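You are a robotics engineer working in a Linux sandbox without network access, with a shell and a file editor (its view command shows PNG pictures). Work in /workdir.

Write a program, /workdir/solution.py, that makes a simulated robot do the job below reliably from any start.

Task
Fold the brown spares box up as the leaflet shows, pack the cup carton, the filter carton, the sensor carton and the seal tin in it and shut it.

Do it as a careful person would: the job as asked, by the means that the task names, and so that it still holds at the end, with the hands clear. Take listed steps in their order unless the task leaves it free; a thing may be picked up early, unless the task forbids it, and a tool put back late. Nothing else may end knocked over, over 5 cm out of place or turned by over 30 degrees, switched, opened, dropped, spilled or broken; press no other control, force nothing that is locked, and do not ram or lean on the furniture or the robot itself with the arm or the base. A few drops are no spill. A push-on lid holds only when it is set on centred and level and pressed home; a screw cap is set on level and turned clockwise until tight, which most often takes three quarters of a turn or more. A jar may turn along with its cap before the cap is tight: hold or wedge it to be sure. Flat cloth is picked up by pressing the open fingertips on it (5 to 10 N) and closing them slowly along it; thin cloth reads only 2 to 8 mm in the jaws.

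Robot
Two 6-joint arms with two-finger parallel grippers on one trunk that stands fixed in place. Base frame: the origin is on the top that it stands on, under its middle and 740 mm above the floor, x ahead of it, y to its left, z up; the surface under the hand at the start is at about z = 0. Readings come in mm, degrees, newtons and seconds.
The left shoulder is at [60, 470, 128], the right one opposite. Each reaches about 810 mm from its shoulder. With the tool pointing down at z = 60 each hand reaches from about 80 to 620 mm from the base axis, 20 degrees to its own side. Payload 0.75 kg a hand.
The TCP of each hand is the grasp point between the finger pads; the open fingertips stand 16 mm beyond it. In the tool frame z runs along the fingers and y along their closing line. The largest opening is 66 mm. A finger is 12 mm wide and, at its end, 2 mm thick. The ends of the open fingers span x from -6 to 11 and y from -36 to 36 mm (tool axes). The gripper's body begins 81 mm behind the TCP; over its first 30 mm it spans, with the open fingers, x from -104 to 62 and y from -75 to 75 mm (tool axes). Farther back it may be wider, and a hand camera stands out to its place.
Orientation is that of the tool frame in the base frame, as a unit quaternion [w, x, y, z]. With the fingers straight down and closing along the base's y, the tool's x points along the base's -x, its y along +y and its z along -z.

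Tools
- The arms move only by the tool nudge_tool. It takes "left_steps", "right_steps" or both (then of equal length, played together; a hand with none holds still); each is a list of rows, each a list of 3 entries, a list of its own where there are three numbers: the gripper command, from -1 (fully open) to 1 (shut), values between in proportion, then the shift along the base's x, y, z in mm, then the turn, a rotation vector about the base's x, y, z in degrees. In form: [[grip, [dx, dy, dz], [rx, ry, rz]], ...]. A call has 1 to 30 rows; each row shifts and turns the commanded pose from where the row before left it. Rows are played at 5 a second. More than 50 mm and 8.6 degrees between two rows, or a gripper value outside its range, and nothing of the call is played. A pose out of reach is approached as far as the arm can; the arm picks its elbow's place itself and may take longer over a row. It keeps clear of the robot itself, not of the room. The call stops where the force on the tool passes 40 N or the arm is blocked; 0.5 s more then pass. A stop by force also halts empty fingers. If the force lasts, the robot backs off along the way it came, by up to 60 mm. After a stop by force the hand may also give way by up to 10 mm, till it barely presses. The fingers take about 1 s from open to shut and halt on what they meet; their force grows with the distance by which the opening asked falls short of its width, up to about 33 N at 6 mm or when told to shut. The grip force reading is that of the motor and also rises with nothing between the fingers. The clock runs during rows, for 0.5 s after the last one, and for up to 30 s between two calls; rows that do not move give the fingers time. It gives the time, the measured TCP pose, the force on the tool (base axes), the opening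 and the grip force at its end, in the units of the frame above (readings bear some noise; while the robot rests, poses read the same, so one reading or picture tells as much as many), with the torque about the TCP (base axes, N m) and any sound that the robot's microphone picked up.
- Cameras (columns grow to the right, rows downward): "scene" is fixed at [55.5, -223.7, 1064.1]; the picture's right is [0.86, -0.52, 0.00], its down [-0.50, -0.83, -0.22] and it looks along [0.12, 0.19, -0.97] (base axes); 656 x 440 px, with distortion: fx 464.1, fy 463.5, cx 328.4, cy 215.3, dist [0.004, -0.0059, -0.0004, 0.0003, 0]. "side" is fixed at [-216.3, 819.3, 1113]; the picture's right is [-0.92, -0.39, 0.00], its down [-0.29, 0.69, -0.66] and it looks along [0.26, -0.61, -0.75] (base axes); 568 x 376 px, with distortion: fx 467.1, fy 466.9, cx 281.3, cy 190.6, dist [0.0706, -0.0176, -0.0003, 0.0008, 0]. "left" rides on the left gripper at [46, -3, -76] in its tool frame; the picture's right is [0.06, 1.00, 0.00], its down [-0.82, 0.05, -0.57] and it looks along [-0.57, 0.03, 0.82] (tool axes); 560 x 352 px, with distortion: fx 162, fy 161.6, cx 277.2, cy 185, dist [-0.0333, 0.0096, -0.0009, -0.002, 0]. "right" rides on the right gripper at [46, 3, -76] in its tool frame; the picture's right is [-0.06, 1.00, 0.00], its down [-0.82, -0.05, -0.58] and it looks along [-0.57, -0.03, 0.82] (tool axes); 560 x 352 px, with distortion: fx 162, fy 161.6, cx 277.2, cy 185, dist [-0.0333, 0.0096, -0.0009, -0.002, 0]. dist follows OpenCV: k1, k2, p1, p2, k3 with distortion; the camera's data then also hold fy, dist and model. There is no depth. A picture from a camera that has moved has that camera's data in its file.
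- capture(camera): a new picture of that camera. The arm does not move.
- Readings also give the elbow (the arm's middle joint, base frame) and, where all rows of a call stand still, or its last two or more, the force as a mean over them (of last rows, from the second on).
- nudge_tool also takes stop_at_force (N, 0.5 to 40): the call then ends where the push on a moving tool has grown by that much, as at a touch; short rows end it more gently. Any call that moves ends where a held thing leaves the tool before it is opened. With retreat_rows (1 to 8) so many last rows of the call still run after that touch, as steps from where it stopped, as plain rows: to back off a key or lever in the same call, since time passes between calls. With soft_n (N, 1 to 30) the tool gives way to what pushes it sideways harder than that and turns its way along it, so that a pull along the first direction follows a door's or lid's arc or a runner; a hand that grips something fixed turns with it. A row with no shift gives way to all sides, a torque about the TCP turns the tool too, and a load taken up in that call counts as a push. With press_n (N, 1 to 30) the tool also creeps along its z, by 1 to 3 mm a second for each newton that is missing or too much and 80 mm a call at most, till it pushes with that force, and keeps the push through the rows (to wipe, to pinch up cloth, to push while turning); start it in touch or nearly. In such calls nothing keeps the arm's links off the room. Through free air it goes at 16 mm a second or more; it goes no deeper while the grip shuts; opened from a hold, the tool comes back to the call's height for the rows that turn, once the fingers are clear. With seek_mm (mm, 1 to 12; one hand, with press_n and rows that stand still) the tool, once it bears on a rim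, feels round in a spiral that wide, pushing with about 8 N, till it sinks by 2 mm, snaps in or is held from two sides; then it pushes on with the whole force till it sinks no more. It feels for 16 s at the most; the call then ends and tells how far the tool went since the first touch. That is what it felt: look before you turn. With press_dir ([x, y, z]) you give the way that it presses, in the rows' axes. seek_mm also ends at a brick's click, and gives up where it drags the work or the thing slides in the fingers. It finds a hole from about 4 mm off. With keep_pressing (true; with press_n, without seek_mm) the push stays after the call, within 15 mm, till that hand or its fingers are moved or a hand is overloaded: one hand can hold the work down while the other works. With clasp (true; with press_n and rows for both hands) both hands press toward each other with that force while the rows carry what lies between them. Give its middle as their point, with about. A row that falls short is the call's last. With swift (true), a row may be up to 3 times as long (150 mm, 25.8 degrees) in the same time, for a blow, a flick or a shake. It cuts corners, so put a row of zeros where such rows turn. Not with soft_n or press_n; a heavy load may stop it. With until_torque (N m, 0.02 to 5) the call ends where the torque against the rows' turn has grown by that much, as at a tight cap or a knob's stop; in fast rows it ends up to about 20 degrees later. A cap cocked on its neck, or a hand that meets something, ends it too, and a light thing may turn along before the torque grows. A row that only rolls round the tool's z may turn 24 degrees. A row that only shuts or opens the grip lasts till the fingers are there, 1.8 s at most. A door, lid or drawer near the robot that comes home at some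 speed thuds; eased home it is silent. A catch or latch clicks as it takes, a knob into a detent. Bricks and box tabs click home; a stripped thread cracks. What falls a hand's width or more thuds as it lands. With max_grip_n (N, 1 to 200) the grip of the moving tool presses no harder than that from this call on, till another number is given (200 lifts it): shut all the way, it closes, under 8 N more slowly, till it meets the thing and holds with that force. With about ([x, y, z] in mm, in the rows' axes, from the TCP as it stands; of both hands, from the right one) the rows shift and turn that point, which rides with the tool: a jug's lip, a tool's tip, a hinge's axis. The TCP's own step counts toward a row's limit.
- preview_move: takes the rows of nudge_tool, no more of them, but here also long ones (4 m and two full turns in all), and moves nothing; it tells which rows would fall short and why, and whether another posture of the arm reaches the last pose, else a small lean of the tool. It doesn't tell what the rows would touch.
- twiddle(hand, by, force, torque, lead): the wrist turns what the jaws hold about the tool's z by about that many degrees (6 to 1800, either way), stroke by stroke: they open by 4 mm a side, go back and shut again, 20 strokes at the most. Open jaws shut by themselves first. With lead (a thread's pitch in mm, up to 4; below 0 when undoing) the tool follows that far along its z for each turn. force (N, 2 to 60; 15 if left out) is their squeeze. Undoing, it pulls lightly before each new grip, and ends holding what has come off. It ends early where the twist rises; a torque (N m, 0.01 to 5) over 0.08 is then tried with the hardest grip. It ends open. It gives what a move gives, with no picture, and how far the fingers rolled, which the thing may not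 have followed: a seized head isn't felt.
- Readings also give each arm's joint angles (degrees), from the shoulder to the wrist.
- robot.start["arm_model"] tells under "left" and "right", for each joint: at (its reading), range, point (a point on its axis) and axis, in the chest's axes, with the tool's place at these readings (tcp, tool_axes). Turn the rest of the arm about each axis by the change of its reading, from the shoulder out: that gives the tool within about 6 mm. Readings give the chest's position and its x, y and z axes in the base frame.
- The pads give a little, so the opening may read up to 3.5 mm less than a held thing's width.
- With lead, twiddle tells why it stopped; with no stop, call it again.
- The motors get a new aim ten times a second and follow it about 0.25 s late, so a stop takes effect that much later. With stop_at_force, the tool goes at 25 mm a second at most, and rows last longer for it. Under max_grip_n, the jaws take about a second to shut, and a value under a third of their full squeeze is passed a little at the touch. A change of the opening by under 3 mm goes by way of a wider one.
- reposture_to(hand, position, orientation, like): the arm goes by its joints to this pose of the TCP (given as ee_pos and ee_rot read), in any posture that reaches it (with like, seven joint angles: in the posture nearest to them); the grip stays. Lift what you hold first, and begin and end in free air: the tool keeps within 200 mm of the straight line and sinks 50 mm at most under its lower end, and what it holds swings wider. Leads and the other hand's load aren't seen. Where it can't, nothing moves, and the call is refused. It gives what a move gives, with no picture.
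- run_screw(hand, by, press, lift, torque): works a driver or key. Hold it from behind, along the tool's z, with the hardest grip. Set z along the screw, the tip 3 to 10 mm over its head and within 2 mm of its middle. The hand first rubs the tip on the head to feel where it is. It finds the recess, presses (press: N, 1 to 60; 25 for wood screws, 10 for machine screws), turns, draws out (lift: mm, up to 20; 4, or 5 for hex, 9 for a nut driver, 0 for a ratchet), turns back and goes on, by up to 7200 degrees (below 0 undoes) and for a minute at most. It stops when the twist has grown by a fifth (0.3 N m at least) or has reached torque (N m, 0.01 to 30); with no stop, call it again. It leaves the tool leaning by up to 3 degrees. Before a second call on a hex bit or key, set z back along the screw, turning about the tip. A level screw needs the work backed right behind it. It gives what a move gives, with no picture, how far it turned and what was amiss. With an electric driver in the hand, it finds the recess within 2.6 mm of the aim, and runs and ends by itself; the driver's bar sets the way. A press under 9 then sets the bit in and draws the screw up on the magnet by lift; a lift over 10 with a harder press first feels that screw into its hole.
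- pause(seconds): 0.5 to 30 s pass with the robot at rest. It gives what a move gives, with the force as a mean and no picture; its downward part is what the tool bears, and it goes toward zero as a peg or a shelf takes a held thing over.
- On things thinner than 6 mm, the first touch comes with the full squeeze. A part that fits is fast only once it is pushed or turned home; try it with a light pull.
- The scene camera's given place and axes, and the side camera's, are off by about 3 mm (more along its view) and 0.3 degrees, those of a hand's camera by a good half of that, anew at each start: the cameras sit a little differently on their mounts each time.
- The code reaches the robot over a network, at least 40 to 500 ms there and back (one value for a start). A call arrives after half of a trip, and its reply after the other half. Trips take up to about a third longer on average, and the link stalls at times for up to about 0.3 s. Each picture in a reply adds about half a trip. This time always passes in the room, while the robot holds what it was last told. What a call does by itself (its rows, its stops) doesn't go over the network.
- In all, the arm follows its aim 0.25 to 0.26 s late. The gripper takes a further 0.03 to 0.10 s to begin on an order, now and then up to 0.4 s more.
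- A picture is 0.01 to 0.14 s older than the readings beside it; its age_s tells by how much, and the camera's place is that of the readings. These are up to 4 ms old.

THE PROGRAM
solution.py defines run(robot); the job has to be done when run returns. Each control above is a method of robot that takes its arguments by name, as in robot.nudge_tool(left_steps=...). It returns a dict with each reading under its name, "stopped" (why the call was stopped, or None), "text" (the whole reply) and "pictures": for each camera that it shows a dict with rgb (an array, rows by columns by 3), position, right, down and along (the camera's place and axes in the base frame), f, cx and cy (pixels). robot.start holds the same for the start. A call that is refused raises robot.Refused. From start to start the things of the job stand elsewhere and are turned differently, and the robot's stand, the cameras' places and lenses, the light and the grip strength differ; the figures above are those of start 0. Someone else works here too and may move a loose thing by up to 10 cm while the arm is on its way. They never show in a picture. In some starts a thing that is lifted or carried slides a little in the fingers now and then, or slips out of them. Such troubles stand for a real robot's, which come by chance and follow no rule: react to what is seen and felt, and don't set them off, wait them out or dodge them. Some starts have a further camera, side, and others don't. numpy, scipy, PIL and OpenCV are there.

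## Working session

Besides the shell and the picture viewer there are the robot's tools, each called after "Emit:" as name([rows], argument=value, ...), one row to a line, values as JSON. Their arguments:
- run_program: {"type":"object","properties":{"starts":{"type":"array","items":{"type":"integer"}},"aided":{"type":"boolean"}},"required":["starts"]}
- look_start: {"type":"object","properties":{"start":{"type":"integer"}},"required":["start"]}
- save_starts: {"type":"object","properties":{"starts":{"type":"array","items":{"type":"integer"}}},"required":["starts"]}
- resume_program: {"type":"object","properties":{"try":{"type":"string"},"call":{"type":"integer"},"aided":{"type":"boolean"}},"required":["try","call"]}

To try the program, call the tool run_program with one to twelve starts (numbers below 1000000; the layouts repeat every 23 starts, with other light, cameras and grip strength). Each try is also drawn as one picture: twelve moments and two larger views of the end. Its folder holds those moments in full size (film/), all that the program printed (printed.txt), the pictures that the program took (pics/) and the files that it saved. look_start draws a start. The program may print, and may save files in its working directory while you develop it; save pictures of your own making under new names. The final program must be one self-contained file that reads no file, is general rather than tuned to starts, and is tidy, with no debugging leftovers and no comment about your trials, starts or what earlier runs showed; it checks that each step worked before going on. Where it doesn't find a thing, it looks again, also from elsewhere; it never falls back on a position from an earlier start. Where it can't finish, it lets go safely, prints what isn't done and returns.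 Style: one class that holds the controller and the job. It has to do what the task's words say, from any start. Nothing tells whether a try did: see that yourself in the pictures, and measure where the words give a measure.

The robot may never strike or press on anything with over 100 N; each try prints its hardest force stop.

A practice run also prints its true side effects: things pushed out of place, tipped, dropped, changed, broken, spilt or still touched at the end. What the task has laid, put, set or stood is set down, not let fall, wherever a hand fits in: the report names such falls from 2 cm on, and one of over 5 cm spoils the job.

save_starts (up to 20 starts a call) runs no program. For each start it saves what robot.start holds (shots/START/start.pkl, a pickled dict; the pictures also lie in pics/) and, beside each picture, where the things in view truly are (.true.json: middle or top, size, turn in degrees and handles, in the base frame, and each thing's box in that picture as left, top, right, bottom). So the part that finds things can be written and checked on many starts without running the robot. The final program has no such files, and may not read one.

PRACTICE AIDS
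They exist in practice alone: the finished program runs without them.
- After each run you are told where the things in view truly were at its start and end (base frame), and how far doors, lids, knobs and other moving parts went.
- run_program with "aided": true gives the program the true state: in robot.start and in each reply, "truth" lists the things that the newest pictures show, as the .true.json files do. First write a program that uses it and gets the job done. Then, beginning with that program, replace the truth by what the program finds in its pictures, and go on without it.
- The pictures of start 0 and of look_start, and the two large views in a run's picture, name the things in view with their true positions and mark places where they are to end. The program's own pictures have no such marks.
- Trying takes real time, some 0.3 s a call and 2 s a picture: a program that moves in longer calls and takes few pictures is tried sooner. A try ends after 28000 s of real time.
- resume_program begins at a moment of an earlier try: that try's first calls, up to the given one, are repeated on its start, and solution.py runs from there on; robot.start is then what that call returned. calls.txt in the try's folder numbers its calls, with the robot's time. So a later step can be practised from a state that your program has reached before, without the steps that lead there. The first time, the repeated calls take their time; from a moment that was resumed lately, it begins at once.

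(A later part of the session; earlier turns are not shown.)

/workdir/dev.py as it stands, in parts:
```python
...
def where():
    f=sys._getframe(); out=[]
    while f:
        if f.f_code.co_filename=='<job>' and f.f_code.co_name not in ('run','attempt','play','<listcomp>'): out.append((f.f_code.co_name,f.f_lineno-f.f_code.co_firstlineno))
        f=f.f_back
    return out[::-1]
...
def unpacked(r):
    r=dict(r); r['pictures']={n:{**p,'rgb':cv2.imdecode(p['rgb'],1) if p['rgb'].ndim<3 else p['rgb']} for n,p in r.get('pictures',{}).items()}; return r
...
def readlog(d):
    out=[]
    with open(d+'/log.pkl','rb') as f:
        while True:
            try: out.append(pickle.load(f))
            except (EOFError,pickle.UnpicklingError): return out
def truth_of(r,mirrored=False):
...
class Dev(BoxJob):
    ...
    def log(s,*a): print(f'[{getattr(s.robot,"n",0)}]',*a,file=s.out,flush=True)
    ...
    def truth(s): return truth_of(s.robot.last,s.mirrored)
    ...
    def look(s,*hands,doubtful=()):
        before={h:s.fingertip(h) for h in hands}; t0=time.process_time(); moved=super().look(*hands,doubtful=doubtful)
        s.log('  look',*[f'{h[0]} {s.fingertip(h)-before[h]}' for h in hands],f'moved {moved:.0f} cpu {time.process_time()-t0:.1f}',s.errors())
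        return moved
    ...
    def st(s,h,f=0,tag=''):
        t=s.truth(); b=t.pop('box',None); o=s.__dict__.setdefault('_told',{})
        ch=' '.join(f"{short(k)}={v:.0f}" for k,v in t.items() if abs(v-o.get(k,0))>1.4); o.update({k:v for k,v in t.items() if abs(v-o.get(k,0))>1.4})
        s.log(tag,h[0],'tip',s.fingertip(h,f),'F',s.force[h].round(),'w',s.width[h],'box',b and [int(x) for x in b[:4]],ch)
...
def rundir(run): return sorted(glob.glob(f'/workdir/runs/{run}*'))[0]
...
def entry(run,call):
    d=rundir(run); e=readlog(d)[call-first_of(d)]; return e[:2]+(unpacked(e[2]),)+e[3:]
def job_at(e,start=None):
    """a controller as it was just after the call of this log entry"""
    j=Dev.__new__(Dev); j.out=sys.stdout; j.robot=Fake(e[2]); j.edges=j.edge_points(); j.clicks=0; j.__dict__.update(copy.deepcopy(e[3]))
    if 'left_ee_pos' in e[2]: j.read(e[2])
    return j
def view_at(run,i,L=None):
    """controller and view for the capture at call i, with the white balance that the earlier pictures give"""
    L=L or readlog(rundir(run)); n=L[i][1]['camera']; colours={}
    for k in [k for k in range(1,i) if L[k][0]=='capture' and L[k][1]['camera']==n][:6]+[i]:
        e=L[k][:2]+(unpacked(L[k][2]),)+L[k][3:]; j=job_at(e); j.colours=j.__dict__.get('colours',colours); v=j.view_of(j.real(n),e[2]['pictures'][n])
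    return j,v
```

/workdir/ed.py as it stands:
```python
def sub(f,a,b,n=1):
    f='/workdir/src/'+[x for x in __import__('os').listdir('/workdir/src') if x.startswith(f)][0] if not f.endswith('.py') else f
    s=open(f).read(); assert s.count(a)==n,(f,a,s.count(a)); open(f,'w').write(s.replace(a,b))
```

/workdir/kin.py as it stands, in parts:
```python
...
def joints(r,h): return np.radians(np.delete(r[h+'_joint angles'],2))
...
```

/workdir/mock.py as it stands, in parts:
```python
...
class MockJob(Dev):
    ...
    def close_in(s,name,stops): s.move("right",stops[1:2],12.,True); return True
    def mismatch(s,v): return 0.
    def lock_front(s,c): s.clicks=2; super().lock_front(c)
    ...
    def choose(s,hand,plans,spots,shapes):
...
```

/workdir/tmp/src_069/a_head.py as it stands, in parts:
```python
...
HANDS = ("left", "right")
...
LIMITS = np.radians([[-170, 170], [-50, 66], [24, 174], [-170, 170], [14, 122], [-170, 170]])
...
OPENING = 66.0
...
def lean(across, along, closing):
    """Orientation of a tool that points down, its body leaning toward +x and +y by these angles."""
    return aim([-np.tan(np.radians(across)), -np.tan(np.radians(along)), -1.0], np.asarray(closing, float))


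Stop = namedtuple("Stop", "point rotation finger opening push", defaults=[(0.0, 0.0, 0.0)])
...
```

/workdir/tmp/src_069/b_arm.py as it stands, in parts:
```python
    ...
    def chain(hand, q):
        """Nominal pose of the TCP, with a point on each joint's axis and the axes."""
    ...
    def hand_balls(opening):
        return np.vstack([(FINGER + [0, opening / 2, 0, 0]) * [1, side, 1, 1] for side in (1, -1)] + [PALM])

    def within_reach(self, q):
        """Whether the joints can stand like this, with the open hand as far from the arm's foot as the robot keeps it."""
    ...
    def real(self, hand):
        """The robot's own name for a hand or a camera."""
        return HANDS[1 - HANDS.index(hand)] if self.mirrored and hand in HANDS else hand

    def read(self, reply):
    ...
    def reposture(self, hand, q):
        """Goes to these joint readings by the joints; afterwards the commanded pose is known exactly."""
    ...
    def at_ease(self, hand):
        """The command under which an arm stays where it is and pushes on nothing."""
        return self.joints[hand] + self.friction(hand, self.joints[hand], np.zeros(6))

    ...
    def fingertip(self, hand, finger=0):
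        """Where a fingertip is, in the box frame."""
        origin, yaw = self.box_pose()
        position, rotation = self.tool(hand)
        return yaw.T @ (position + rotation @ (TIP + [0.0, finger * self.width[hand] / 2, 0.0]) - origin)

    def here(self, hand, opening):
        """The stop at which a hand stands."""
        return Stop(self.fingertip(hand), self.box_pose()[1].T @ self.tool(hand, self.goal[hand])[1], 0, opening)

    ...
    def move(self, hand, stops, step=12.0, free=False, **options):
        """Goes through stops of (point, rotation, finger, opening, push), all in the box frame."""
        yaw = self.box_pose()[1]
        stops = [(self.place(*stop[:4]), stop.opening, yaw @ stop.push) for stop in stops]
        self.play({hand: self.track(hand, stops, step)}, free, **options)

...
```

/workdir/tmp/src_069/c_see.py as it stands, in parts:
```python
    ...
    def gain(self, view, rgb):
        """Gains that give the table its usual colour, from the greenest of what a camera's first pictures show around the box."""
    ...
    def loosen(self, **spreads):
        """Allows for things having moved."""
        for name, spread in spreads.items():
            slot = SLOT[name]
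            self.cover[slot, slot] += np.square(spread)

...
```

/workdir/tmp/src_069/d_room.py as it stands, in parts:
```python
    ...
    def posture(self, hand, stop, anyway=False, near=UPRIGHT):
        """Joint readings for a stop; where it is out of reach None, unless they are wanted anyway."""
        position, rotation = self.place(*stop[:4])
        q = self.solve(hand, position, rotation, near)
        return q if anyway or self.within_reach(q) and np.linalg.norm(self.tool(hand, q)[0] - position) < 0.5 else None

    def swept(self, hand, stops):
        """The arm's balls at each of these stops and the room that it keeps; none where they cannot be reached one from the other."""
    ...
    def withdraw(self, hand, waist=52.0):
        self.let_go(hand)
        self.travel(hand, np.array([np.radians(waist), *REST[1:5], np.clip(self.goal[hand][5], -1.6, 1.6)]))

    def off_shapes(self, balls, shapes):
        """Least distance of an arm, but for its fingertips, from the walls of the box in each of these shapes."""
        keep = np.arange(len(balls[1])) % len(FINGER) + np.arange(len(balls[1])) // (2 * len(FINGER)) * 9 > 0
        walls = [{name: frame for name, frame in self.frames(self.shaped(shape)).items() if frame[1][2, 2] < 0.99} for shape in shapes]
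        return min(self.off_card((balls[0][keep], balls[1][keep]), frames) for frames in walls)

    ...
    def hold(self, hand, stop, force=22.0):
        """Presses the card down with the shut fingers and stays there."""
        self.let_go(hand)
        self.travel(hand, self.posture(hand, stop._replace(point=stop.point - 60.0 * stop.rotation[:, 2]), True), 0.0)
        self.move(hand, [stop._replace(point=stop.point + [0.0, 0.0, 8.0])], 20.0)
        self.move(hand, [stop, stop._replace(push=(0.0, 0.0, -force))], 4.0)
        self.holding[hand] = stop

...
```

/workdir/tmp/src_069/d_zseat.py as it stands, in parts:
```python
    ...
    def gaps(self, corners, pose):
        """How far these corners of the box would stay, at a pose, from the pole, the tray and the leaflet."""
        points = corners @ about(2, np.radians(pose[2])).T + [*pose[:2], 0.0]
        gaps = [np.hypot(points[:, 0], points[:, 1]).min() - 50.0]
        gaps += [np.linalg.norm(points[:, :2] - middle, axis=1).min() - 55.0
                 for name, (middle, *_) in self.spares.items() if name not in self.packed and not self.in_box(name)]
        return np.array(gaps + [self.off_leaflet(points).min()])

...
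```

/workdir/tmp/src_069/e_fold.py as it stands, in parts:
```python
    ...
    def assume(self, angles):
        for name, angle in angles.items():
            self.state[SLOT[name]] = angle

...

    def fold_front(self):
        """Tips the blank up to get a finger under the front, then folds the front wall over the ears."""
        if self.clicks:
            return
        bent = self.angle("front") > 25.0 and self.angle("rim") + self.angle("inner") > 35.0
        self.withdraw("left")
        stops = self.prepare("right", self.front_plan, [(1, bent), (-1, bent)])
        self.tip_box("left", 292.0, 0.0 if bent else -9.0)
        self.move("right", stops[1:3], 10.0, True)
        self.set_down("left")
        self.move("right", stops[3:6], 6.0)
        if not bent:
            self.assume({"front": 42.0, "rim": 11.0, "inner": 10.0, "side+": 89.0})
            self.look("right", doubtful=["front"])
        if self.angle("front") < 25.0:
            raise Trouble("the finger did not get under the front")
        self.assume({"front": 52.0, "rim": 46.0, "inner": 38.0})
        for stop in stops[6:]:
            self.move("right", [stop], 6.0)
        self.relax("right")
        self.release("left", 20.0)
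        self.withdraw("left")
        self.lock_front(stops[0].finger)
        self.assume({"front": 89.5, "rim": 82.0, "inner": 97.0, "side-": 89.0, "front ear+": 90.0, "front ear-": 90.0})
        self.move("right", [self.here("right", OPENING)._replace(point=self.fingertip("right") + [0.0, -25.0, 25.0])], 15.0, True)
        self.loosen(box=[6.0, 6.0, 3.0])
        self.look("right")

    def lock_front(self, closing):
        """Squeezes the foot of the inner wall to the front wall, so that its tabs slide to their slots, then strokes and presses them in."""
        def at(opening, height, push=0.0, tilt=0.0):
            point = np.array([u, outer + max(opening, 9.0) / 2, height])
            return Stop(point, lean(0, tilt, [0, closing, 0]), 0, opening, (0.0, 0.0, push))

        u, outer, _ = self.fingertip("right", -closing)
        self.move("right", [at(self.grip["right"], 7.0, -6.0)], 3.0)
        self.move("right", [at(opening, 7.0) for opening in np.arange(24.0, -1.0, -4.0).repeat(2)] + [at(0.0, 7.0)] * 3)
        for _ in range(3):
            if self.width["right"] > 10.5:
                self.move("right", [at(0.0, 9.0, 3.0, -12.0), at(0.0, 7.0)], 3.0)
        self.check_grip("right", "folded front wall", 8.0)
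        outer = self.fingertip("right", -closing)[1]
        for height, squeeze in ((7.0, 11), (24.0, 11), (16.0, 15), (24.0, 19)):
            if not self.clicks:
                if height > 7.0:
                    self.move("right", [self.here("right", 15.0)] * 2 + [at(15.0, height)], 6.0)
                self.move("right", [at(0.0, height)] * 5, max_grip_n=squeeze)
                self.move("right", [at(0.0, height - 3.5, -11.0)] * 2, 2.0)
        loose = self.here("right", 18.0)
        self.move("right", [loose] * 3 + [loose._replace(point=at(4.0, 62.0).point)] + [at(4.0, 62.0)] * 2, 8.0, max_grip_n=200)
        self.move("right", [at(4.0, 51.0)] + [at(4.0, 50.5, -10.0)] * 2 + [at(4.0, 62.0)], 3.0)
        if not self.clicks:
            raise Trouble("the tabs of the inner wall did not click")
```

```bash
cd /workdir && sed -n 72,84p src/b_arm.py; python3 - <<'E'
import sys; sys.path.insert(0,'/workdir')
from dev import *
L=readlog(rundir('067_start207'))
for i in (498,501,504):
    e=L[i]; r=e[2]; j=job_at((e[0],e[1],unpacked(r),e[3]))
    print(i,e[0],e[4],len(e[1].get('right_steps',[])))
    print([l for l in r['text'].split('\n') if not l.startswith(('left','right','chest','time'))])
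    print('order',np.degrees(e[3]['order']['right']),'goal',np.degrees(e[3]['goal']['right']),'is',r['right_joint angles'],r['right_ee_pos'],j.chain('right',e[3]['order']['right'])[0], j.within_reach(e[3]['goal']['right']))
E
```

```text
    def within_reach(self, q):
        """Whether the joints can stand like this, with the open hand as far from the arm's foot as the robot keeps it."""
        if np.any(q < LIMITS[:, 0]) or np.any(q > LIMITS[:, 1]):
            return False
        (position, rotation), own = self.chain("left", q)[:2], self.hand_balls(OPENING)
        x, y, z = (position + own[:, :3] @ rotation.T - [53.0, 477.0, 67.0]).T
        gaps = np.hypot(np.maximum(np.hypot(x, y) - 99.0, 0.0), np.maximum(z, 0.0)) - own[:, 3]
        return bool((gaps > np.where(own[:, 2] > -30.0, 23.0, 30.0)).all())

    # ------------------------------------------------------------------ talking to the robot

    def real(self, hand):
        """The robot's own name for a hand or a camera."""
498 nudge_tool [('pack', 11), ('travel', 38)] 25
[]
order [  32.1  -21.1  139.8   11.6   70.4 -137.5] goal [  32.1  -19.7  139.8   11.5   70.7 -137.2] is [32.5, -19.7, 0.0, 139.3, 11.3, 70.8, -136.5] [193.1, -341.0, 89.0] [ 193.4 -341.6   91.2] True
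501 nudge_tool [('pack', 15), ('close_in', 3), ('move', 4)] 4
[]
order [  34.6  -16.4  146.9   13.6   59.9 -135.6] goal [  34.3  -16.6  146.5   13.3   60.2 -136. ] is [34.5, -16.7, 0.0, 146.3, 13.4, 60.6, -135.6] [177.0, -340.8, 48.5] [ 175.6 -341.    44.9] True
504 nudge_tool [('pack', 19), ('carry', 2), ('move', 4)] 5
[]
order [  35.9  -12.7  149.8   14.9   53.1 -137.4] goal [  35.7  -13.   149.3   14.7   53.8 -136.7] is [34.6, -15.6, 0.0, 147.0, 13.4, 58.9, -136.0] [176.5, -341.4, 41.6] [ 169.7 -339.6   20.9] False
```

```bash
cd /workdir && python3 - <<'E'
import sys; sys.path.insert(0,'/workdir')
from dev import *
def gap(j,q):
    (position, rotation), own = j.chain("left", q)[:2], j.hand_balls(OPENING)
    x, y, z = (position + own[:, :3] @ rotation.T - [53.0, 477.0, 67.0]).T
    g=np.hypot(np.maximum(np.hypot(x, y) - 99.0, 0.0), np.maximum(z, 0.0)) - own[:, 3]-np.where(own[:, 2] > -30.0, 23.0, 30.0)
    return round(g.min(),1),own[g.argmin()]
L=readlog(rundir('067_start207'))
e=L[504]; r=e[2]; j=job_at((e[0],e[1],unpacked(r),e[3]))
print([l for l in r['text'].split('\n') if 'reach' in l])
print(gap(j,e[3]['goal']['right']),gap(j,e[3]['order']['right']),gap(j,j.joints['right']),gap(j,L[501][3]['order']['right']), e[3]['grip'])
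# all out-of-reach events and smallest gaps that were fine
for d in sorted(glob.glob('runs/*')):
    if int(d[5:8])<58 or not os.path.exists(d+'/log.pkl'): continue
    L=readlog(d); m=(99,)
    for i,e in enumerate(L):
        if e[0]!='nudge_tool': continue
        for h in HANDS:
            if h not in e[3]['order']: continue
            g=gap(j,e[3]['order'][h])
            if 'out of reach' in e[2]['text'] and j.real(h)+'_steps' in e[1] or 'out of reach' in e[2]['text'] and g[0]<15: print('  OUT',d[5:],i,h,g,e[4][:2],[l[:150] for l in e[2]['text'].split('\n') if 'reach' in l])
            elif g[0]<m[0]: m=(*g,i,h)
    if m[0]<8: print(d[5:],m)
E
```

```text
["right hand out of reach, approached as far as the arm can: row 2 (row 2: the arm would meet the robot's body; short by 6.0 mm and 0.0 degrees)"]
(np.float64(-5.2), array([  0., -48., -42.,  21.])) (np.float64(-6.4), array([  0., -48., -42.,  21.])) (np.float64(0.2), array([  0., -48., -42.,  21.])) (np.float64(0.7), array([  0., -48., -42.,  21.])) {'left': np.float64(24.0), 'right': np.float64(66.0)}
058_start161 (np.float64(-9.4), array([ 50.,   0., -84.,  16.]), 33, 'left')
058_start162 (np.float64(4.1), array([ 50.,   0., -84.,  16.]), 38, 'left')
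058_start163 (np.float64(3.6), array([  0., -48., -42.,  21.]), 461, 'right')
058_start164 (np.float64(-5.7), array([ 50.,   0., -84.,  16.]), 33, 'left')
058_start165 (np.float64(-3.3), array([ 17., -57., -92.,  22.]), 39, 'left')
058_start166 (np.float64(-5.8), array([ 50.,   0., -84.,  16.]), 33, 'left')
058_start167 (np.float64(-1.4), array([ 50.,   0., -84.,  16.]), 33, 'left')
  OUT 058_start169 487 left (np.float64(182.5), array([   0.,    0., -200.,   40.])) [('shut', 23), ('move', 4)] ["left hand out of reach, approached as far as the arm can: row 4 (row 4: the arm would meet the robot's body; short by 4.0 mm and 0.0 degrees)"]
  OUT 058_start169 489 left (np.float64(0.8), array([ 17.,  57., -92.,  22.])) [('back_off', 10), ('release', 4)] ["left hand out of reach, approached as far as the arm can: row 1 (row 1: the arm would meet the robot's body; short by 8.0 mm and 2.0 degrees)"]
058_start169 (np.float64(6.2), array([ 17.,  57., -92.,  22.]), 490, 'left')
058_start170 (np.float64(1.6), array([ 50.,   0., -84.,  16.]), 33, 'left')
059_start176 (np.float64(-3.3), array([ 50.,   0., -84.,  16.]), 33, 'left')
059_start180 (np.float64(1.8), array([ -95.,    0., -124.,   32.]), 317, 'left')
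059_start183 (np.float64(4.3), array([ -95.,    0., -124.,   32.]), 331, 'left')
059_start184 (np.float64(-9.6), array([ 50.,   0., -84.,  16.]), 33, 'left')
061_start185 (np.float64(6.1), array([ -95.,    0., -124.,   32.]), 309, 'left')
061_start186 (np.float64(1.8), array([  0., -48., -42.,  21.]), 533, 'right')
061_start187 (np.float64(-6.8), array([ 50.,   0., -84.,  16.]), 33, 'left')
061_start188 (np.float64(-1.8), array([ 17., -57., -92.,  22.]), 39, 'left')
061_start189 (np.float64(-6.9), array([ 50.,   0., -84.,  16.]), 54, 'left')
061_start190 (np.float64(-2.6), array([ 50.,   0., -84.,  16.]), 33, 'left')
061_start193 (np.float64(1.7), array([ 50.,   0., -84.,  16.]), 33, 'left')
061_start194 (np.float64(1.2), array([ -95.,    0., -124.,   32.]), 283, 'left')
061_start195 (np.float64(-0.9), array([ -95.,    0., -124.,   32.]), 303, 'left')
067_start197 (np.float64(2.2), array([ -95.,    0., -124.,   32.]), 299, 'left')
067_start198 (np.float64(1.8), array([ -95.,    0., -124.,   32.]), 296, 'left')
067_start199 (np.float64(-1.2), array([ 50.,   0., -84.,  16.]), 33, 'left')
067_start200 (np.float64(6.2), array([ 17., -57., -92.,  22.]), 466, 'right')
067_start203 (np.float64(-1.0), array([ -95.,    0., -124.,   32.]), 309, 'left')
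067_start204 (np.float64(7.3), array([ 50.,   0., -84.,  16.]), 33, 'left')
067_start205 (np.float64(7.8), array([ -95.,    0., -124.,   32.]), 316, 'left')
067_start206 (np.float64(4.2), array([ -95.,    0., -124.,   32.]), 300, 'left')
  OUT 067_start207 504 right (np.float64(-6.4), array([  0., -48., -42.,  21.])) [('pack', 19), ('carry', 2)] ["right hand out of reach, approached as far as the arm can: row 2 (row 2: the arm would meet the robot's body; short by 6.0 mm and 0.0 degrees)"]
067_start207 (np.float64(-10.3), array([ 50.,   0., -84.,  16.]), 33, 'left')
070_start189 (np.float64(-5.6), array([ 50.,   0., -84.,  16.]), 33, 'left')
070_start213 (np.float64(-2.0), array([ 50.,   0., -84.,  16.]), 33, 'left')
070_start222 (np.float64(-5.8), array([ 50.,   0., -84.,  16.]), 33, 'left')
070_start223 (np.float64(5.9), array([ 17., -57., -92.,  22.]), 457, 'right')
072_start230 (np.float64(-8.0), array([ 50.,   0., -84.,  16.]), 33, 'left')
072_start231 (np.float64(-3.5), array([ 50.,   0., -84.,  16.]), 108, 'left')
```

```bash
cd /workdir && cat > tmp/e.py <<'E'
from ed import sub
sub('c_s','''        rgb = rgb * self.gain(view, rgb)
''','''        burnt, rgb = rgb[..., 0] > 249.0, rgb * self.gain(view, rgb)
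''')
sub('c_s','''        brown = red + 0.3 * green
''','''        brown = np.where(burnt, np.maximum(red, 0.8 * green), red) + 0.3 * green
''')
sub('b_','''    def within_reach(self, q):
        """Whether the joints can stand like this, with the open hand as far from the arm's foot as the robot keeps it."""
        if np.any(q < LIMITS[:, 0]) or np.any(q > LIMITS[:, 1]):
            return False
        (position''','''    def off_foot(self, q):
        """How much farther the open hand is from its arm's foot than the robot keeps it."""
        (position''')
sub('b_','''        return bool((gaps > np.where(own[:, 2] > -30.0, 23.0, 30.0)).all())
''','''        return (gaps - np.where(own[:, 2] > -30.0, 23.0, 30.0)).min()

    def within_reach(self, q):
        return bool(np.all((q >= LIMITS[:, 0]) & (q <= LIMITS[:, 1])) and self.off_foot(q) > 0.0)
''')
sub('g_','''            return min(gaps + [self.off_shapes(balls, [{}]) + slack for balls, slack in zip(swept, (1.0, 7.0))]) if len(swept) == 2 else -np.inf
''','''            gaps.append(self.off_foot(self.posture("right", stops[2], True)) - 8.0)
            return min(gaps + [self.off_shapes(balls, [{}]) + slack for balls, slack in zip(swept, (1.0, 7.0))]) if len(swept) == 2 else -np.inf
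''')
sub('g_','''            if expected and now.size == before.size and np.linalg.norm(now.middle - before.middle) < 15.0 and self.close_in(name, stops):
                break
''','''            unmoved = expected and now.size == before.size and np.linalg.norm(now.middle - before.middle) < 15.0
            if unmoved and self.swept("right", stops[2:3])[0] and self.close_in(name, stops):
                break
''')
sub('e_','''        """Squeezes the foot of the inner wall to the front wall, so that its tabs slide to their slots, then strokes and presses them in."""
''','''        """Squeezes the foot of the inner wall to the front wall, so that its tabs slide to their slots, then strokes and presses them in.
        The sprung wall clings to jaws that go up for a new stroke, so the other hand holds the box down for that."""
''')
sub('e_','''            if not self.clicks:
                if height > 7.0:
                    self.move("right", [self.here("right", 15.0)] * 2 + [at(15.0, height)], 6.0)
                self.move("right", [at(0.0, height)] * 5, max_grip_n=squeeze)
                self.move("right", [at(0.0, height - 3.5, -11.0)] * 2, 2.0)
''','''            if self.clicks:
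                break
            if height > 7.0:
                if not self.holding:
                    spots = [(0.0, 30.0), (0.0, 100.0), (0.0, 150.0)]
                    self.hold("left", self.choose("right", {closing: [at(15.0, 100.0), at(15.0, 7.0)]}, spots, [{}])[1], 15.0)
                self.move("right", [self.here("right", 15.0)] * 2 + [at(15.0, height)], 6.0)
            self.move("right", [at(0.0, height)] * 5, max_grip_n=squeeze)
            self.move("right", [at(0.0, height - 3.5, -11.0)] * 2, 2.0)
''')
sub('e_','''        self.loosen(box=[6.0, 6.0, 3.0])
        self.look("right")

    def lock''','''        self.withdraw("left")
        self.loosen(box=[6.0, 6.0, 3.0])
        self.look("right")

    def lock''')
E
cp -r src tmp/src_072; python3 -c "import sys; sys.path.insert(0,'.'); exec(open('tmp/e.py').read())" && cat > tmp/t1.py <<'E'
import sys; sys.path.insert(0,'/workdir')
from dev import *
import time
L=readlog(rundir('072_start231'))
vs=[view_at('072_start231',i,L)[1] for i in (49,52,55)]
j=job_at((L[59][0],L[59][1],unpacked(L[59][2]),L[59][3])); print('mismatch',j.mismatch(vs))
for d in sorted(glob.glob('runs/07[02]*')):
    L=readlog(d)
    i=[i for i,e in enumerate(L) if any(w[0]=='lock_front' for w in e[4])][1]
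    e=L[i]; j=job_at((e[0],e[1],unpacked(e[2]),e[3]))
    for closing in (1,-1):
        u,outer,_=j.fingertip('right',-closing)
        at=lambda o,h: Stop(np.array([u,outer+o/2,h]),lean(0,0,[0,closing,0]),0,o)
        if np.dot(j.here('right',0).rotation[:,1],[0,closing,0])<0: continue
        t=time.time(); s=j.choose('right',{closing:[at(15,100),at(15,7)]},[(0.0, 30.0), (0.0, 100.0), (0.0, 150.0)],[{}])[1]; print(d[5:],round(u),round(outer),s.rotation[:,2],round(time.time()-t,1))
E
python3 tmp/t1.py
```

```text
mismatch 0.005376164184931125
[0] choose right 20.0 1 [  0. 100.]
070_start189 48 -74 [ 0.1 -0.2 -1. ] 0.4
[0] choose right 20.0 1 [  0. 100.]
070_start213 49 -81 [ 0.1 -0.2 -1. ] 0.4
[0] choose right 20.0 1 [  0. 100.]
070_start221 46 -73 [ 0.1 -0.2 -1. ] 0.4
[0] choose right 20.0 1 [  0. 100.]
070_start222 52 -79 [ 0.1 -0.2 -1. ] 0.4
[0] choose right 20.0 1 [  0. 100.]
070_start223 49 -76 [ 0.1 -0.2 -1. ] 0.4
[0] choose right 20.0 1 [  0. 100.]
070_start224 48 -81 [ 0.1 -0.2 -1. ] 0.4
[0] choose right 20.0 1 [  0. 100.]
070_start225 47 -83 [ 0.1 -0.2 -1. ] 0.4
[0] choose right 20.0 1 [  0. 100.]
070_start226 51 -75 [ 0.1 -0.2 -1. ] 0.4
[0] choose right 20.0 1 [  0. 100.]
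070_start307 51 -80 [ 0.1 -0.2 -1. ] 0.4
[0] choose right 20.0 1 [  0. 100.]
070_start309 49 -80 [ 0.1 -0.2 -1. ] 0.4
[0] choose right 20.0 1 [  0. 100.]
070_start310 46 -79 [ 0.1 -0.2 -1. ] 0.4
[0] choose right 20.0 1 [  0. 100.]
070_start316 47 -72 [ 0.1 -0.2 -1. ] 0.4
[0] choose right 20.0 1 [  0. 100.]
072_start230 49 -76 [ 0.1 -0.2 -1. ] 0.4
[0] choose right 20.0 1 [  0. 100.]
072_start231 50 -79 [ 0.  -0.3 -1. ] 0.4
```

```bash
cd /workdir && cat > tmp/t1.py <<'E'
import sys; sys.path.insert(0,'/workdir')
from dev import *
for d in sorted(glob.glob('runs/07[02]*'))[::2]:
    L=readlog(d)
    i=[i for i,e in enumerate(L) if any(w[0]=='lock_front' for w in e[4])][1]
    e=L[i]; j=job_at((e[0],e[1],unpacked(e[2]),e[3])); out=[]; j.log=lambda *a: out.append(a[2])
    for closing in (1,-1):
        u,outer,_=j.fingertip('right',-closing)
        at=lambda o,h: Stop(np.array([u,outer+o/2,h]),lean(0,0,[0,closing,0]),0,o)
        if np.dot(j.here('right',0).rotation[:,1],[0,closing,0])<0: continue
        for sp in [(0,10),(0,30),(0,40),(0,50),(-20,10),(-40,0),(-40,20)]:
            try: j.choose('right',{closing:[at(15,100),at(15,7)]},[sp],[{}])
            except Trouble: pass
        print(d[5:],np.array(out))
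E
python3 tmp/t1.py
```

```text
070_start189 [ 3. 17. 17. 17. 11. 10. 14.]
070_start221 [ 3. 16. 17. 16.  9. 10. 12.]
070_start223 [ 4. 17. 16. 18. 13. 12. 14.]
070_start225 [ 7. 17. 17. 17. 15. 13. 13.]
070_start307 [ 6. 15. 16. 20. 17. 17. 15.]
070_start310 [ 3. 17. 17. 19. 12. 10. 14.]
072_start230 [ 2. 18. 16. 18. 13. 12. 15.]
```

```bash
cd /workdir && cat > tmp/e.py <<'E'
from ed import sub
sub('e_','''                if not self.holding:
                    spots = [(0.0, 30.0), (0.0, 100.0), (0.0, 150.0)]
                    self.hold("left", self.choose("right", {closing: [at(15.0, 100.0), at(15.0, 7.0)]}, spots, [{}])[1], 15.0)
''','''                if "left" not in self.holding:
                    self.hold("left", self.choose("right", {closing: [at(15.0, 100.0), at(15.0, 7.0)]}, [(0.0, 40.0)], [{}])[1], 15.0)
''')
E
python3 -c "import sys; sys.path.insert(0,'.'); exec(open('tmp/e.py').read())"; cat mk.py; python3 mk.py '
j=Dev(robot); e=entry("072_start231",294); j.__dict__.update(e[3]); j.read(robot.start)
b=truth_of(robot.start)["box"]; j.assume({"box":[b[0]+4,b[1]-.5,b[2]]})
j.grip["right"]=27.0
for h in HANDS: j.reposture(h,j.at_ease(h))
move=j.move
def m(h,*a,**k):
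    move(h,*a,**k); j.st(h); j.log(j.truth().get("box"),j.clicks)
j.move=m
try: j.lock_front(1)
except Trouble as t: j.log("TROUBLE",t)
'; tail -20 solution.py
```

```text
"""python3 mk.py ['body of run(robot)' | - ] : dev solution with the sources frozen in"""
import sys,glob
src=''.join(open(f).read() for f in sorted(glob.glob('/workdir/src/*.py')))
body=sys.argv[1] if len(sys.argv)>1 else 'Dev(robot).run()'
tail=sys.stdin.read() if body=='-' else 'def run(robot):\n    '+body+'\n'
open('/workdir/solution.py','w').write("import os; os.environ['OMP_NUM_THREADS']='1'; os.environ['OPENBLAS_NUM_THREADS']='1'\nFROZEN="+repr(src)+'\n'+open('/workdir/dev.py').read()+'\n'+tail)
compile(open('/workdir/solution.py').read(),'s','exec')
def view_at(run,i,L=None):
    """controller and view for the capture at call i, with the white balance that the earlier pictures give"""
    L=L or readlog(rundir(run)); n=L[i][1]['camera']; colours={}
    for k in [k for k in range(1,i) if L[k][0]=='capture' and L[k][1]['camera']==n][:6]+[i]:
        e=L[k][:2]+(unpacked(L[k][2]),)+L[k][3:]; j=job_at(e); j.colours=j.__dict__.get('colours',colours); v=j.view_of(j.real(n),e[2]['pictures'][n])
    return j,v

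def run(robot):
    
j=Dev(robot); e=entry("072_start231",294); j.__dict__.update(e[3]); j.read(robot.start)
b=truth_of(robot.start)["box"]; j.assume({"box":[b[0]+4,b[1]-.5,b[2]]})
j.grip["right"]=27.0
for h in HANDS: j.reposture(h,j.at_ease(h))
move=j.move
def m(h,*a,**k):
    move(h,*a,**k); j.st(h); j.log(j.truth().get("box"),j.clicks)
j.move=m
try: j.lock_front(1)
except Trouble as t: j.log("TROUBLE",t)
Traceback (most recent call last):
  File "/workdir/mk.py", line 7, in <module>
    compile(open('/workdir/solution.py').read(),'s','exec')
    ~~~~~~~^^^^^^^^^^^^^^^^^^^^^^^^^^^^^^^^^^^^^^^^^^^^^^^^
  File "s", line 144
    j=Dev(robot); e=entry("072_start231",294); j.__dict__.update(e[3]); j.read(robot.start)
    ^
IndentationError: expected an indented block after function definition on line 142
```

```bash
cd /workdir && python3 mk.py - <<'E'
def run(robot):
    j=Dev(robot); e=entry("072_start231",294); j.__dict__.update(e[3]); j.read(robot.start)
    b=truth_of(robot.start)["box"]; j.assume({"box":[b[0]+4,b[1]-.5,b[2]]})
    j.grip["right"]=27.0
    for h in HANDS: j.reposture(h,j.at_ease(h))
    move=j.move
    def m(h,*a,**k):
        move(h,*a,**k); j.st(h); j.log('    ',j.truth().get("box"),j.clicks)
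    j.move=m
    try: j.lock_front(1)
    except Trouble as t: j.log("TROUBLE",t)
E
```

```text
(no output)
```

Emit:
resume_program(try="071_start231", call=293, aided=true)

```text
start 231: the program ran to its end; ended at 566 s after 8 calls; force stops 0; side effects: sb box is still touched; sb box front is still touched; sb box inner is still touched; picture: runs/076_start231/film.png
truly, at the start (base frame, mm): brown spares box middle [163.0, 87.0, 2.0], turned 0.0 degrees; cup carton middle [127.0, -287.0, 15.0], turned -174.0 degrees; brown spares box inside top [163.0, 88.0, 3.0], turned 0.0 degrees; filter carton middle [40.0, -291.0, 14.0], turned 177.0 degrees; sensor carton middle [124.0, -202.0, 14.0], turned 179.0 degrees; seal tin middle [37.0, -204.0, 14.0], turned -178.0 degrees; brown spares box right lid wing middle [273.0, 276.0, 2.0], turned to 0.0 degrees (shut 90.0, open 0.0); brown spares box lid flap middle [163.0, 359.0, 2.0], turned to 0.0 degrees (shut 90.0, open 0.0); brown spares box lid middle [163.0, 273.0, 2.0], turned to 0.0 degrees (shut 90.0, open 0.0); brown spares box right back ear middle [283.0, 182.0, 2.0], turned to 0.0 degrees (shut 90.0, open 0.0); spares tray middle [82.0, -245.0, 6.0], turned -178.0 degrees; leaflet middle [471.0, 80.0, 133.0], turned -73.0 degrees; brown spares box back wall middle [163.0, 182.0, 2.0], turned to -0.0 degrees (shut 90.0, open 0.0); brown spares box left lid wing middle [53.0, 276.0, 2.0], turned to 0.0 degrees (shut 90.0, open 0.0); brown spares box right side middle [284.0, 87.0, 2.0], turned to 0.0 degrees (shut 90.0, open 0.0)
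truly, at the end (base frame, mm): brown spares box middle [197.0, 85.0, 2.0], turned 8.0 degrees; cup carton middle [127.0, -287.0, 15.0], turned -174.0 degrees; brown spares box inside top [197.0, 86.0, 3.0], turned 8.0 degrees; filter carton middle [40.0, -291.0, 14.0], turned 177.0 degrees; sensor carton middle [124.0, -202.0, 14.0], turned 179.0 degrees; seal tin middle [37.0, -204.0, 14.0], turned -178.0 degrees; brown spares box inner wall middle [205.0, 28.0, 34.0], turned to 107.7 degrees (shut 90.0, open 0.0); brown spares box front wall middle [208.0, 13.0, 26.0], turned to 87.7 degrees (shut 90.0, open 0.0); brown spares box wall top middle [208.0, 14.0, 52.0], turned to 43.9 degrees (shut 90.0, open 0.0); brown spares box right side middle [293.0, 99.0, 26.0], turned to 88.5 degrees (shut 90.0, open 0.0); brown spares box right back ear middle [256.0, 167.0, 26.0], turned to 80.2 degrees (shut 90.0, open 0.0); brown spares box left side middle [101.0, 70.0, 26.0], turned to 88.5 degrees (shut 90.0, open 0.0); brown spares box back wall middle [183.0, 179.0, 2.0], turned to 0.0 degrees (shut 90.0, open 0.0); brown spares box left back ear middle [117.0, 146.0, 26.0], turned to 80.7 degrees (shut 90.0, open 0.0); leaflet middle [471.0, 80.0, 133.0], turned -73.0 degrees; brown spares box lid middle [170.0, 269.0, 2.0], turned to -0.0 degrees (shut 90.0, open 0.0)
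truly, parts that move: brown spares box right lid wing turns from 90 (shut) to 0 (open) degrees: 0 at the start, 0 to 0 on the way, 0 at the end; brown spares box lid flap turns from 90 (shut) to 0 (open) degrees: 0 at the start, 0 to 0 on the way, 0 at the end; brown spares box lid turns from 90 (shut) to 0 (open) degrees: 0 at the start, -0.8 to 0 on the way, -0 at the end; brown spares box right back ear turns from 90 (shut) to 0 (open) degrees: 0 at the start, 0 to 80.4 on the way, 80.2 at the end; brown spares box back wall turns from 90 (shut) to 0 (open) degrees: -0 at the start, -1.4 to 0.1 on the way, 0 at the end; brown spares box left lid wing turns from 90 (shut) to 0 (open) degrees: 0 at the start, 0 to 0 on the way, 0 at the end; brown spares box right side turns from 90 (shut) to 0 (open) degrees: 0 at the start, 0 to 88.5 on the way, 88.5 at the end; brown spares box front wall turns from 90 (shut) to 0 (open) degrees: 88.4 at the start, 87.4 to 88.4 on the way, 87.7 at the end
```

```bash
cd /workdir && cat $(ls -d runs/* | tail -1)/out.txt | cut -c1-200
```

```text
[3]  r tip [ 48.  -62.8   5.2] F [ -6. -20.   4.] w 29.6 box [195, 94, 8, 0] front=88 rim=68 inner=89 s+=88 be+=80 s-=88 be-=81
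[3]      [195.0, 94.0, 8.0, 0, 2.0] 0
[4] STOP stopped in row 4 (right hand): the held thing left the tool; the commanded pose is now the measured one [('lock_front', 9), ('move', 4)]
[5]  r tip [ 47.7 -70.8   5.7] F [ 7. 20. -2.] w 31.0 box [196, 83, 8, 1] rim=48 inner=102
[5]      [196.0, 83.0, 8.0, 1, 3.0] 0
[6]  r tip [ 48.7 -70.4   5.5] F [ -7. -19.   3.] w 30.1 box [197, 84, 8, 1] inner=104
[6]      [197.0, 84.0, 8.0, 1, 3.0] 0
[7]  r tip [ 49.8 -70.6   5.2] F [ -5. -17.   3.] w 29.3 box [198, 84, 8, 0] rim=45 inner=106
[7]      [198.0, 84.0, 8.0, 0, 2.0] 0
[8]  r tip [ 49.  -70.4   5.3] F [ -6. -20.   2.] w 29.0 box [197, 85, 8, 0] rim=44 inner=108
[8]      [197.0, 85.0, 8.0, 0, 2.0] 0
[8] TROUBLE the right hand does not hold the folded front wall
```

```bash
cd /workdir && python3 - <<'E'
import sys; sys.path.insert(0,'/workdir')
from dev import *
L=readlog(rundir('076'))
for i,e in enumerate(L):
    r=e[2]; t=truth_of(r)
    print(i,e[0],r.get('time_s'),'w',r.get('right_grip_width'),'g',r.get('right_grasp_force'),np.array(r.get('right_ee_pos',[0])),np.array(r.get('right_contact_force',[0])),[t.get(k) for k in ('front','rim','inner')],t.get('box'),[round(x[0],2) for x in e[1].get('right_steps',[])],e[1].get('max_grip_n'))
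E
ls runs/076_start231 runs/076_start231/film; grep -n "def \|front\|rim" /dev/null; ls tmp/src_0* -d
```

```text
0 start 545.5 w 29.2 g 0.1 [253.6  46.6  17.1] [ 4.6  5.1 17.8] [88.4, 73.3, 89.6] [195.0, 95.0, 9.0, 0, 2.0] [] None
1 reposture_to 546.5 w 24.9 g 0.0 [252.9  48.3  17.1] [ 3.4  8.8 16. ] [88.4, 73.3, 89.6] [195.0, 95.0, 9.0, 0, 2.0] [] None
2 reposture_to 547.5 w 24.7 g 0.1 [252.9  48.5  17.3] [3.3 7.7 2.2] [88.4, 73.2, 89.6] [195.0, 95.0, 9.0, 0, 2.0] [] None
3 nudge_tool 548.9 w 29.6 g 0.1 [252.7  48.1  17.2] [ -6.1 -20.4   4.1] [88.0, 68.5, 88.8] [195.0, 94.0, 8.0, 0, 2.0] [0.18, 0.18, 0.18] None
4 nudge_tool 550.2 w 24.5 g 2.1 [252.5  47.5  19.1] [-1.6 -6.3 -0.1] [88.4, 68.4, 93.1] [194.0, 94.0, 9.0, 0, 2.0] [0.21, 0.24, 0.27, 0.27, 0.39, 0.39, 0.52, 0.52, 0.64, 0.64, 0.76, 0.76, 0.88, 0.88, 1.0, 1.0, 1.0, 1.0, 1.0] None
5 nudge_tool 554.1 w 31.0 g 20.3 [253.8  40.1  17.8] [ 7.4 19.8 -1.9] [87.4, 47.6, 101.9] [196.0, 83.0, 8.0, 1, 3.0] [0.27, 0.39, 0.39, 0.52, 0.52, 0.64, 0.64, 0.76, 0.76, 0.88, 0.88, 1.0, 1.0, 1.0, 1.0, 1.0] None
6 nudge_tool 558.1 w 30.1 g 19.0 [254.6  40.7  17.6] [ -7.1 -18.8   3.3] [87.5, 46.4, 103.9] [197.0, 84.0, 8.0, 1, 3.0] [1.0, 1.0, 1.0, 1.0, 1.0, 1.0, 1.0, 1.0, 1.0, 1.0, 1.0, 1.0, 1.0, 1.0, 1.0, 1.0, 1.0] None
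7 nudge_tool 562.4 w 29.3 g 22.5 [255.7  40.6  17.4] [ -5.1 -16.6   2.8] [87.6, 45.4, 105.6] [198.0, 84.0, 8.0, 0, 2.0] [1.0, 1.0, 1.0, 1.0, 1.0, 1.0, 1.0, 1.0, 1.0, 1.0, 1.0, 1.0, 1.0, 1.0, 1.0, 1.0] None
8 nudge_tool 566.2 w 29.0 g 21.3 [254.9  40.8  17.4] [ -5.5 -19.5   1.9] [87.7, 43.9, 107.7] [197.0, 85.0, 8.0, 0, 2.0] [1.0, 1.0, 1.0, 1.0, 1.0, 1.0, 1.0, 1.0, 1.0, 1.0, 1.0, 1.0, 1.0, 1.0, 1.0, 1.0] None
runs/076_start231:
calls.txt
film
film.png
log.pkl
out.txt
printed.txt
solution.py
src.txt

runs/076_start231/film:
00_543s.png
01_543s.png
02_543s.png
03_543s.png
04_543s.png
05_543s.png
06_566s.png
07_566s.png
08_566s.png
09_566s.png
10_566s.png
11_566s.png
tmp/src_032
tmp/src_034
tmp/src_042
tmp/src_046
tmp/src_047
tmp/src_048
tmp/src_053
tmp/src_061
tmp/src_067
tmp/src_069
tmp/src_072
```

View /workdir/runs/076_start231/film.png

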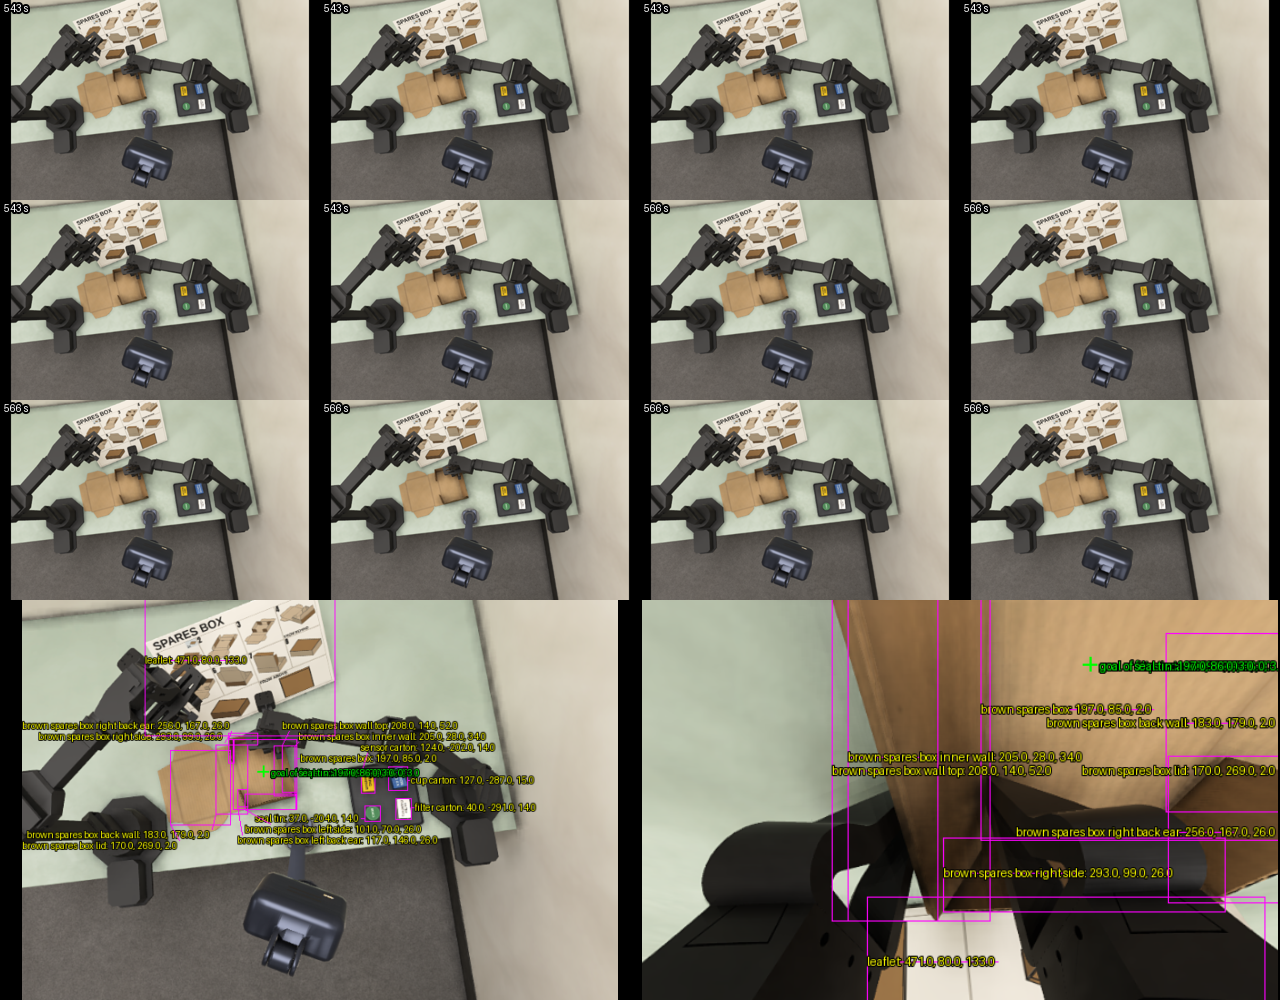

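```bash
cd /workdir && for v in 032 046 053 061; do echo "== $v"; python3 - <<E
import re
s=open('tmp/src_$v/e_fold.py').read()
i=s.find('def lock_front')
print(s[i:i+2100] if i>=0 else s[s.find('def fold_front'):][-1500:])
E
done
```

```text
== 032
 8.0)
        self.st("left", 0, "lifted")
        stops = self.prepare("right", [self.front_plan(1), self.front_plan(-1)])
        self.move("right", stops[1:3], 10.0, True)
        self.st("right", 0, "under")
        self.move("left", [lift[2], lift[2]._replace(push=(0.0, 0.0, -18.0))], 6.0)
        self.st("left", 0, "down")
        self.save("f1")
        self.roll_front(stops[0].finger)

    def roll_front(self, closing):
        stops = self.front_plan(closing)
        for stop in stops[3:]:
            self.move("right", [stop], 6.0)
            self.st("right", closing, f"{stop.point} {stop.opening:.0f}")
            self.sync()
        self.save("f2")
        z = self.fingertip("right", closing)[2]
        pinch = Stop(np.array([50.0, -68.2, z]), lean(0, 0, [0, closing, 0]), 0, 0.0)
        for w in (26.0, 20.0, 15.0, 10.0, 0.0):
            self.move("right", [pinch._replace(opening=w, point=pinch.point + [0, max(w, 10) / 2 - 4.8, 0])] * 2, 6.0)
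            self.st("right", 0, f"pinched {w} {self.heard}")
        self.robot.pause(seconds=4)
        self.st("right", 0, f"pinched {self.heard}")
        self.save("f3")
        if not self.heard:
            for up in (6, 12, 18):
                self.move("right", [pinch._replace(push=(0, 0, up))] * 3, 4.0)
                self.st("right", 0, f"up {up} {self.heard}")
        self.move("right", [pinch._replace(opening=22.0, push=(0, 0, 0))] * 3)
        self.st("right", 0, f"open {self.heard}")
        self.save("f4")

== 046
def lock_front(self, closing):
        """Squeezes the foot of the inner wall to the front wall, so that its tabs slide to their slots, then strokes and presses them in."""
        def at(opening, height, push=0.0, tilt=0.0):
            point = np.array([u, outer + max(opening, 9.0) / 2, height])
            return Stop(point, lean(0, tilt, [0, closing, 0]), 0, opening, (0.0, 0.0, push))

        u, outer, _ = self.fingertip("right", -closing)
        self.move("right", [at(self.grip["right"], 7.0, -6.0)], 3.0)
        self.move("right", [at(opening, 7.0) for opening in np.arange(24.0, -1.0, -4.0).repeat(2)] + [at(0.0, 7.0)] * 3)
        for _ in range(3):
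            if self.width["right"] > 10.5:
                self.move("right", [at(0.0, 9.0, 3.0, -12.0), at(0.0, 7.0)], 3.0)
        self.check_grip("right", "folded front wall", 8.0)
        outer = self.fingertip("right", -closing)[1]
        for height, squeeze in ((7.0, 11), (24.0, 11), (16.0, 15), (24.0, 19)):
            if not self.clicks:
                if height > 7.0:
                    self.move("right", [self.here("right", 15.0)] * 2 + [at(15.0, height)], 6.0)
                self.move("right", [at(0.0, height)] * 5, max_grip_n=squeeze)
                self.move("right", [at(0.0, height - 3.5, -11.0)] * 2, 2.0)
        loose = self.here("right", 18.0)
        self.move("right", [loose] * 3 + [loose._replace(point=at(4.0, 62.0).point)] + [at(4.0, 62.0)] * 2, 8.0, max_grip_n=200)
        self.move("right", [at(4.0, 51.0)] + [at(4.0, 50.5, -10.0)] * 2 + [at(4.0, 62.0)], 3.0)
        if not self.clicks:
            raise Trouble("the tabs of the inner wall did not click")

== 053
def lock_front(self, closing):
        """Squeezes the foot of the inner wall to the front wall, so that its tabs slide to their slots, then strokes and presses them in."""
        def at(opening, height, push=0.0, tilt=0.0):
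            point = np.array([u, outer + max(opening, 9.0) / 2, height])
            return Stop(point, lean(0, tilt, [0, closing, 0]), 0, opening, (0.0, 0.0, push))

        u, outer, _ = self.fingertip("right", -closing)
        self.move("right", [at(self.grip["right"], 7.0, -6.0)], 3.0)
        self.move("right", [at(opening, 7.0) for opening in np.arange(24.0, -1.0, -4.0).repeat(2)] + [at(0.0, 7.0)] * 3)
        for _ in range(3):
            if self.width["right"] > 10.5:
                self.move("right", [at(0.0, 9.0, 3.0, -12.0), at(0.0, 7.0)], 3.0)
        self.check_grip("right", "folded front wall", 8.0)
        outer = self.fingertip("right", -closing)[1]
        for height, squeeze in ((7.0, 11), (24.0, 11), (16.0, 15), (24.0, 19)):
            if not self.clicks:
                if height > 7.0:
                    self.move("right", [self.here("right", 15.0)] * 2 + [at(15.0, height)], 6.0)
                self.move("right", [at(0.0, height)] * 5, max_grip_n=squeeze)
                self.move("right", [at(0.0, height - 3.5, -11.0)] * 2, 2.0)
        loose = self.here("right", 18.0)
        self.move("right", [loose] * 3 + [loose._replace(point=at(4.0, 62.0).point)] + [at(4.0, 62.0)] * 2, 8.0, max_grip_n=200)
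        self.move("right", [at(4.0, 51.0)] + [at(4.0, 50.5, -10.0)] * 2 + [at(4.0, 62.0)], 3.0)
        if not self.clicks:
            raise Trouble("the tabs of the inner wall did not click")

== 061
def lock_front(self, closing):
        """Squeezes the foot of the inner wall to the front wall, so that its tabs slide to their slots, then strokes and presses them in."""
        def at(opening, height, push=0.0, tilt=0.0):
            point = np.array([u, outer + max(opening, 9.0) / 2, height])
            return Stop(point, lean(0, tilt, [0, closing, 0]), 0, opening, (0.0, 0.0, push))

        u, outer, _ = self.fingertip("right", -closing)
        self.move("right", [at(self.grip["right"], 7.0, -6.0)], 3.0)
        self.move("right", [at(opening, 7.0) for opening in np.arange(24.0, -1.0, -4.0).repeat(2)] + [at(0.0, 7.0)] * 3)
        for _ in range(3):
            if self.width["right"] > 10.5:
                self.move("right", [at(0.0, 9.0, 3.0, -12.0), at(0.0, 7.0)], 3.0)
        self.check_grip("right", "folded front wall", 8.0)
        outer = self.fingertip("right", -closing)[1]
        for height, squeeze in ((7.0, 11), (24.0, 11), (16.0, 15), (24.0, 19)):
            if not self.clicks:
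                if height > 7.0:
                    self.move("right", [self.here("right", 15.0)] * 2 + [at(15.0, height)], 6.0)
                self.move("right", [at(0.0, height)] * 5, max_grip_n=squeeze)
                self.move("right", [at(0.0, height - 3.5, -11.0)] * 2, 2.0)
        loose = self.here("right", 18.0)
        self.move("right", [loose] * 3 + [loose._replace(point=at(4.0, 62.0).point)] + [at(4.0, 62.0)] * 2, 8.0, max_grip_n=200)
        self.move("right", [at(4.0, 51.0)] + [at(4.0, 50.5, -10.0)] * 2 + [at(4.0, 62.0)], 3.0)
        if not self.clicks:
            raise Trouble("the tabs of the inner wall did not click")
```

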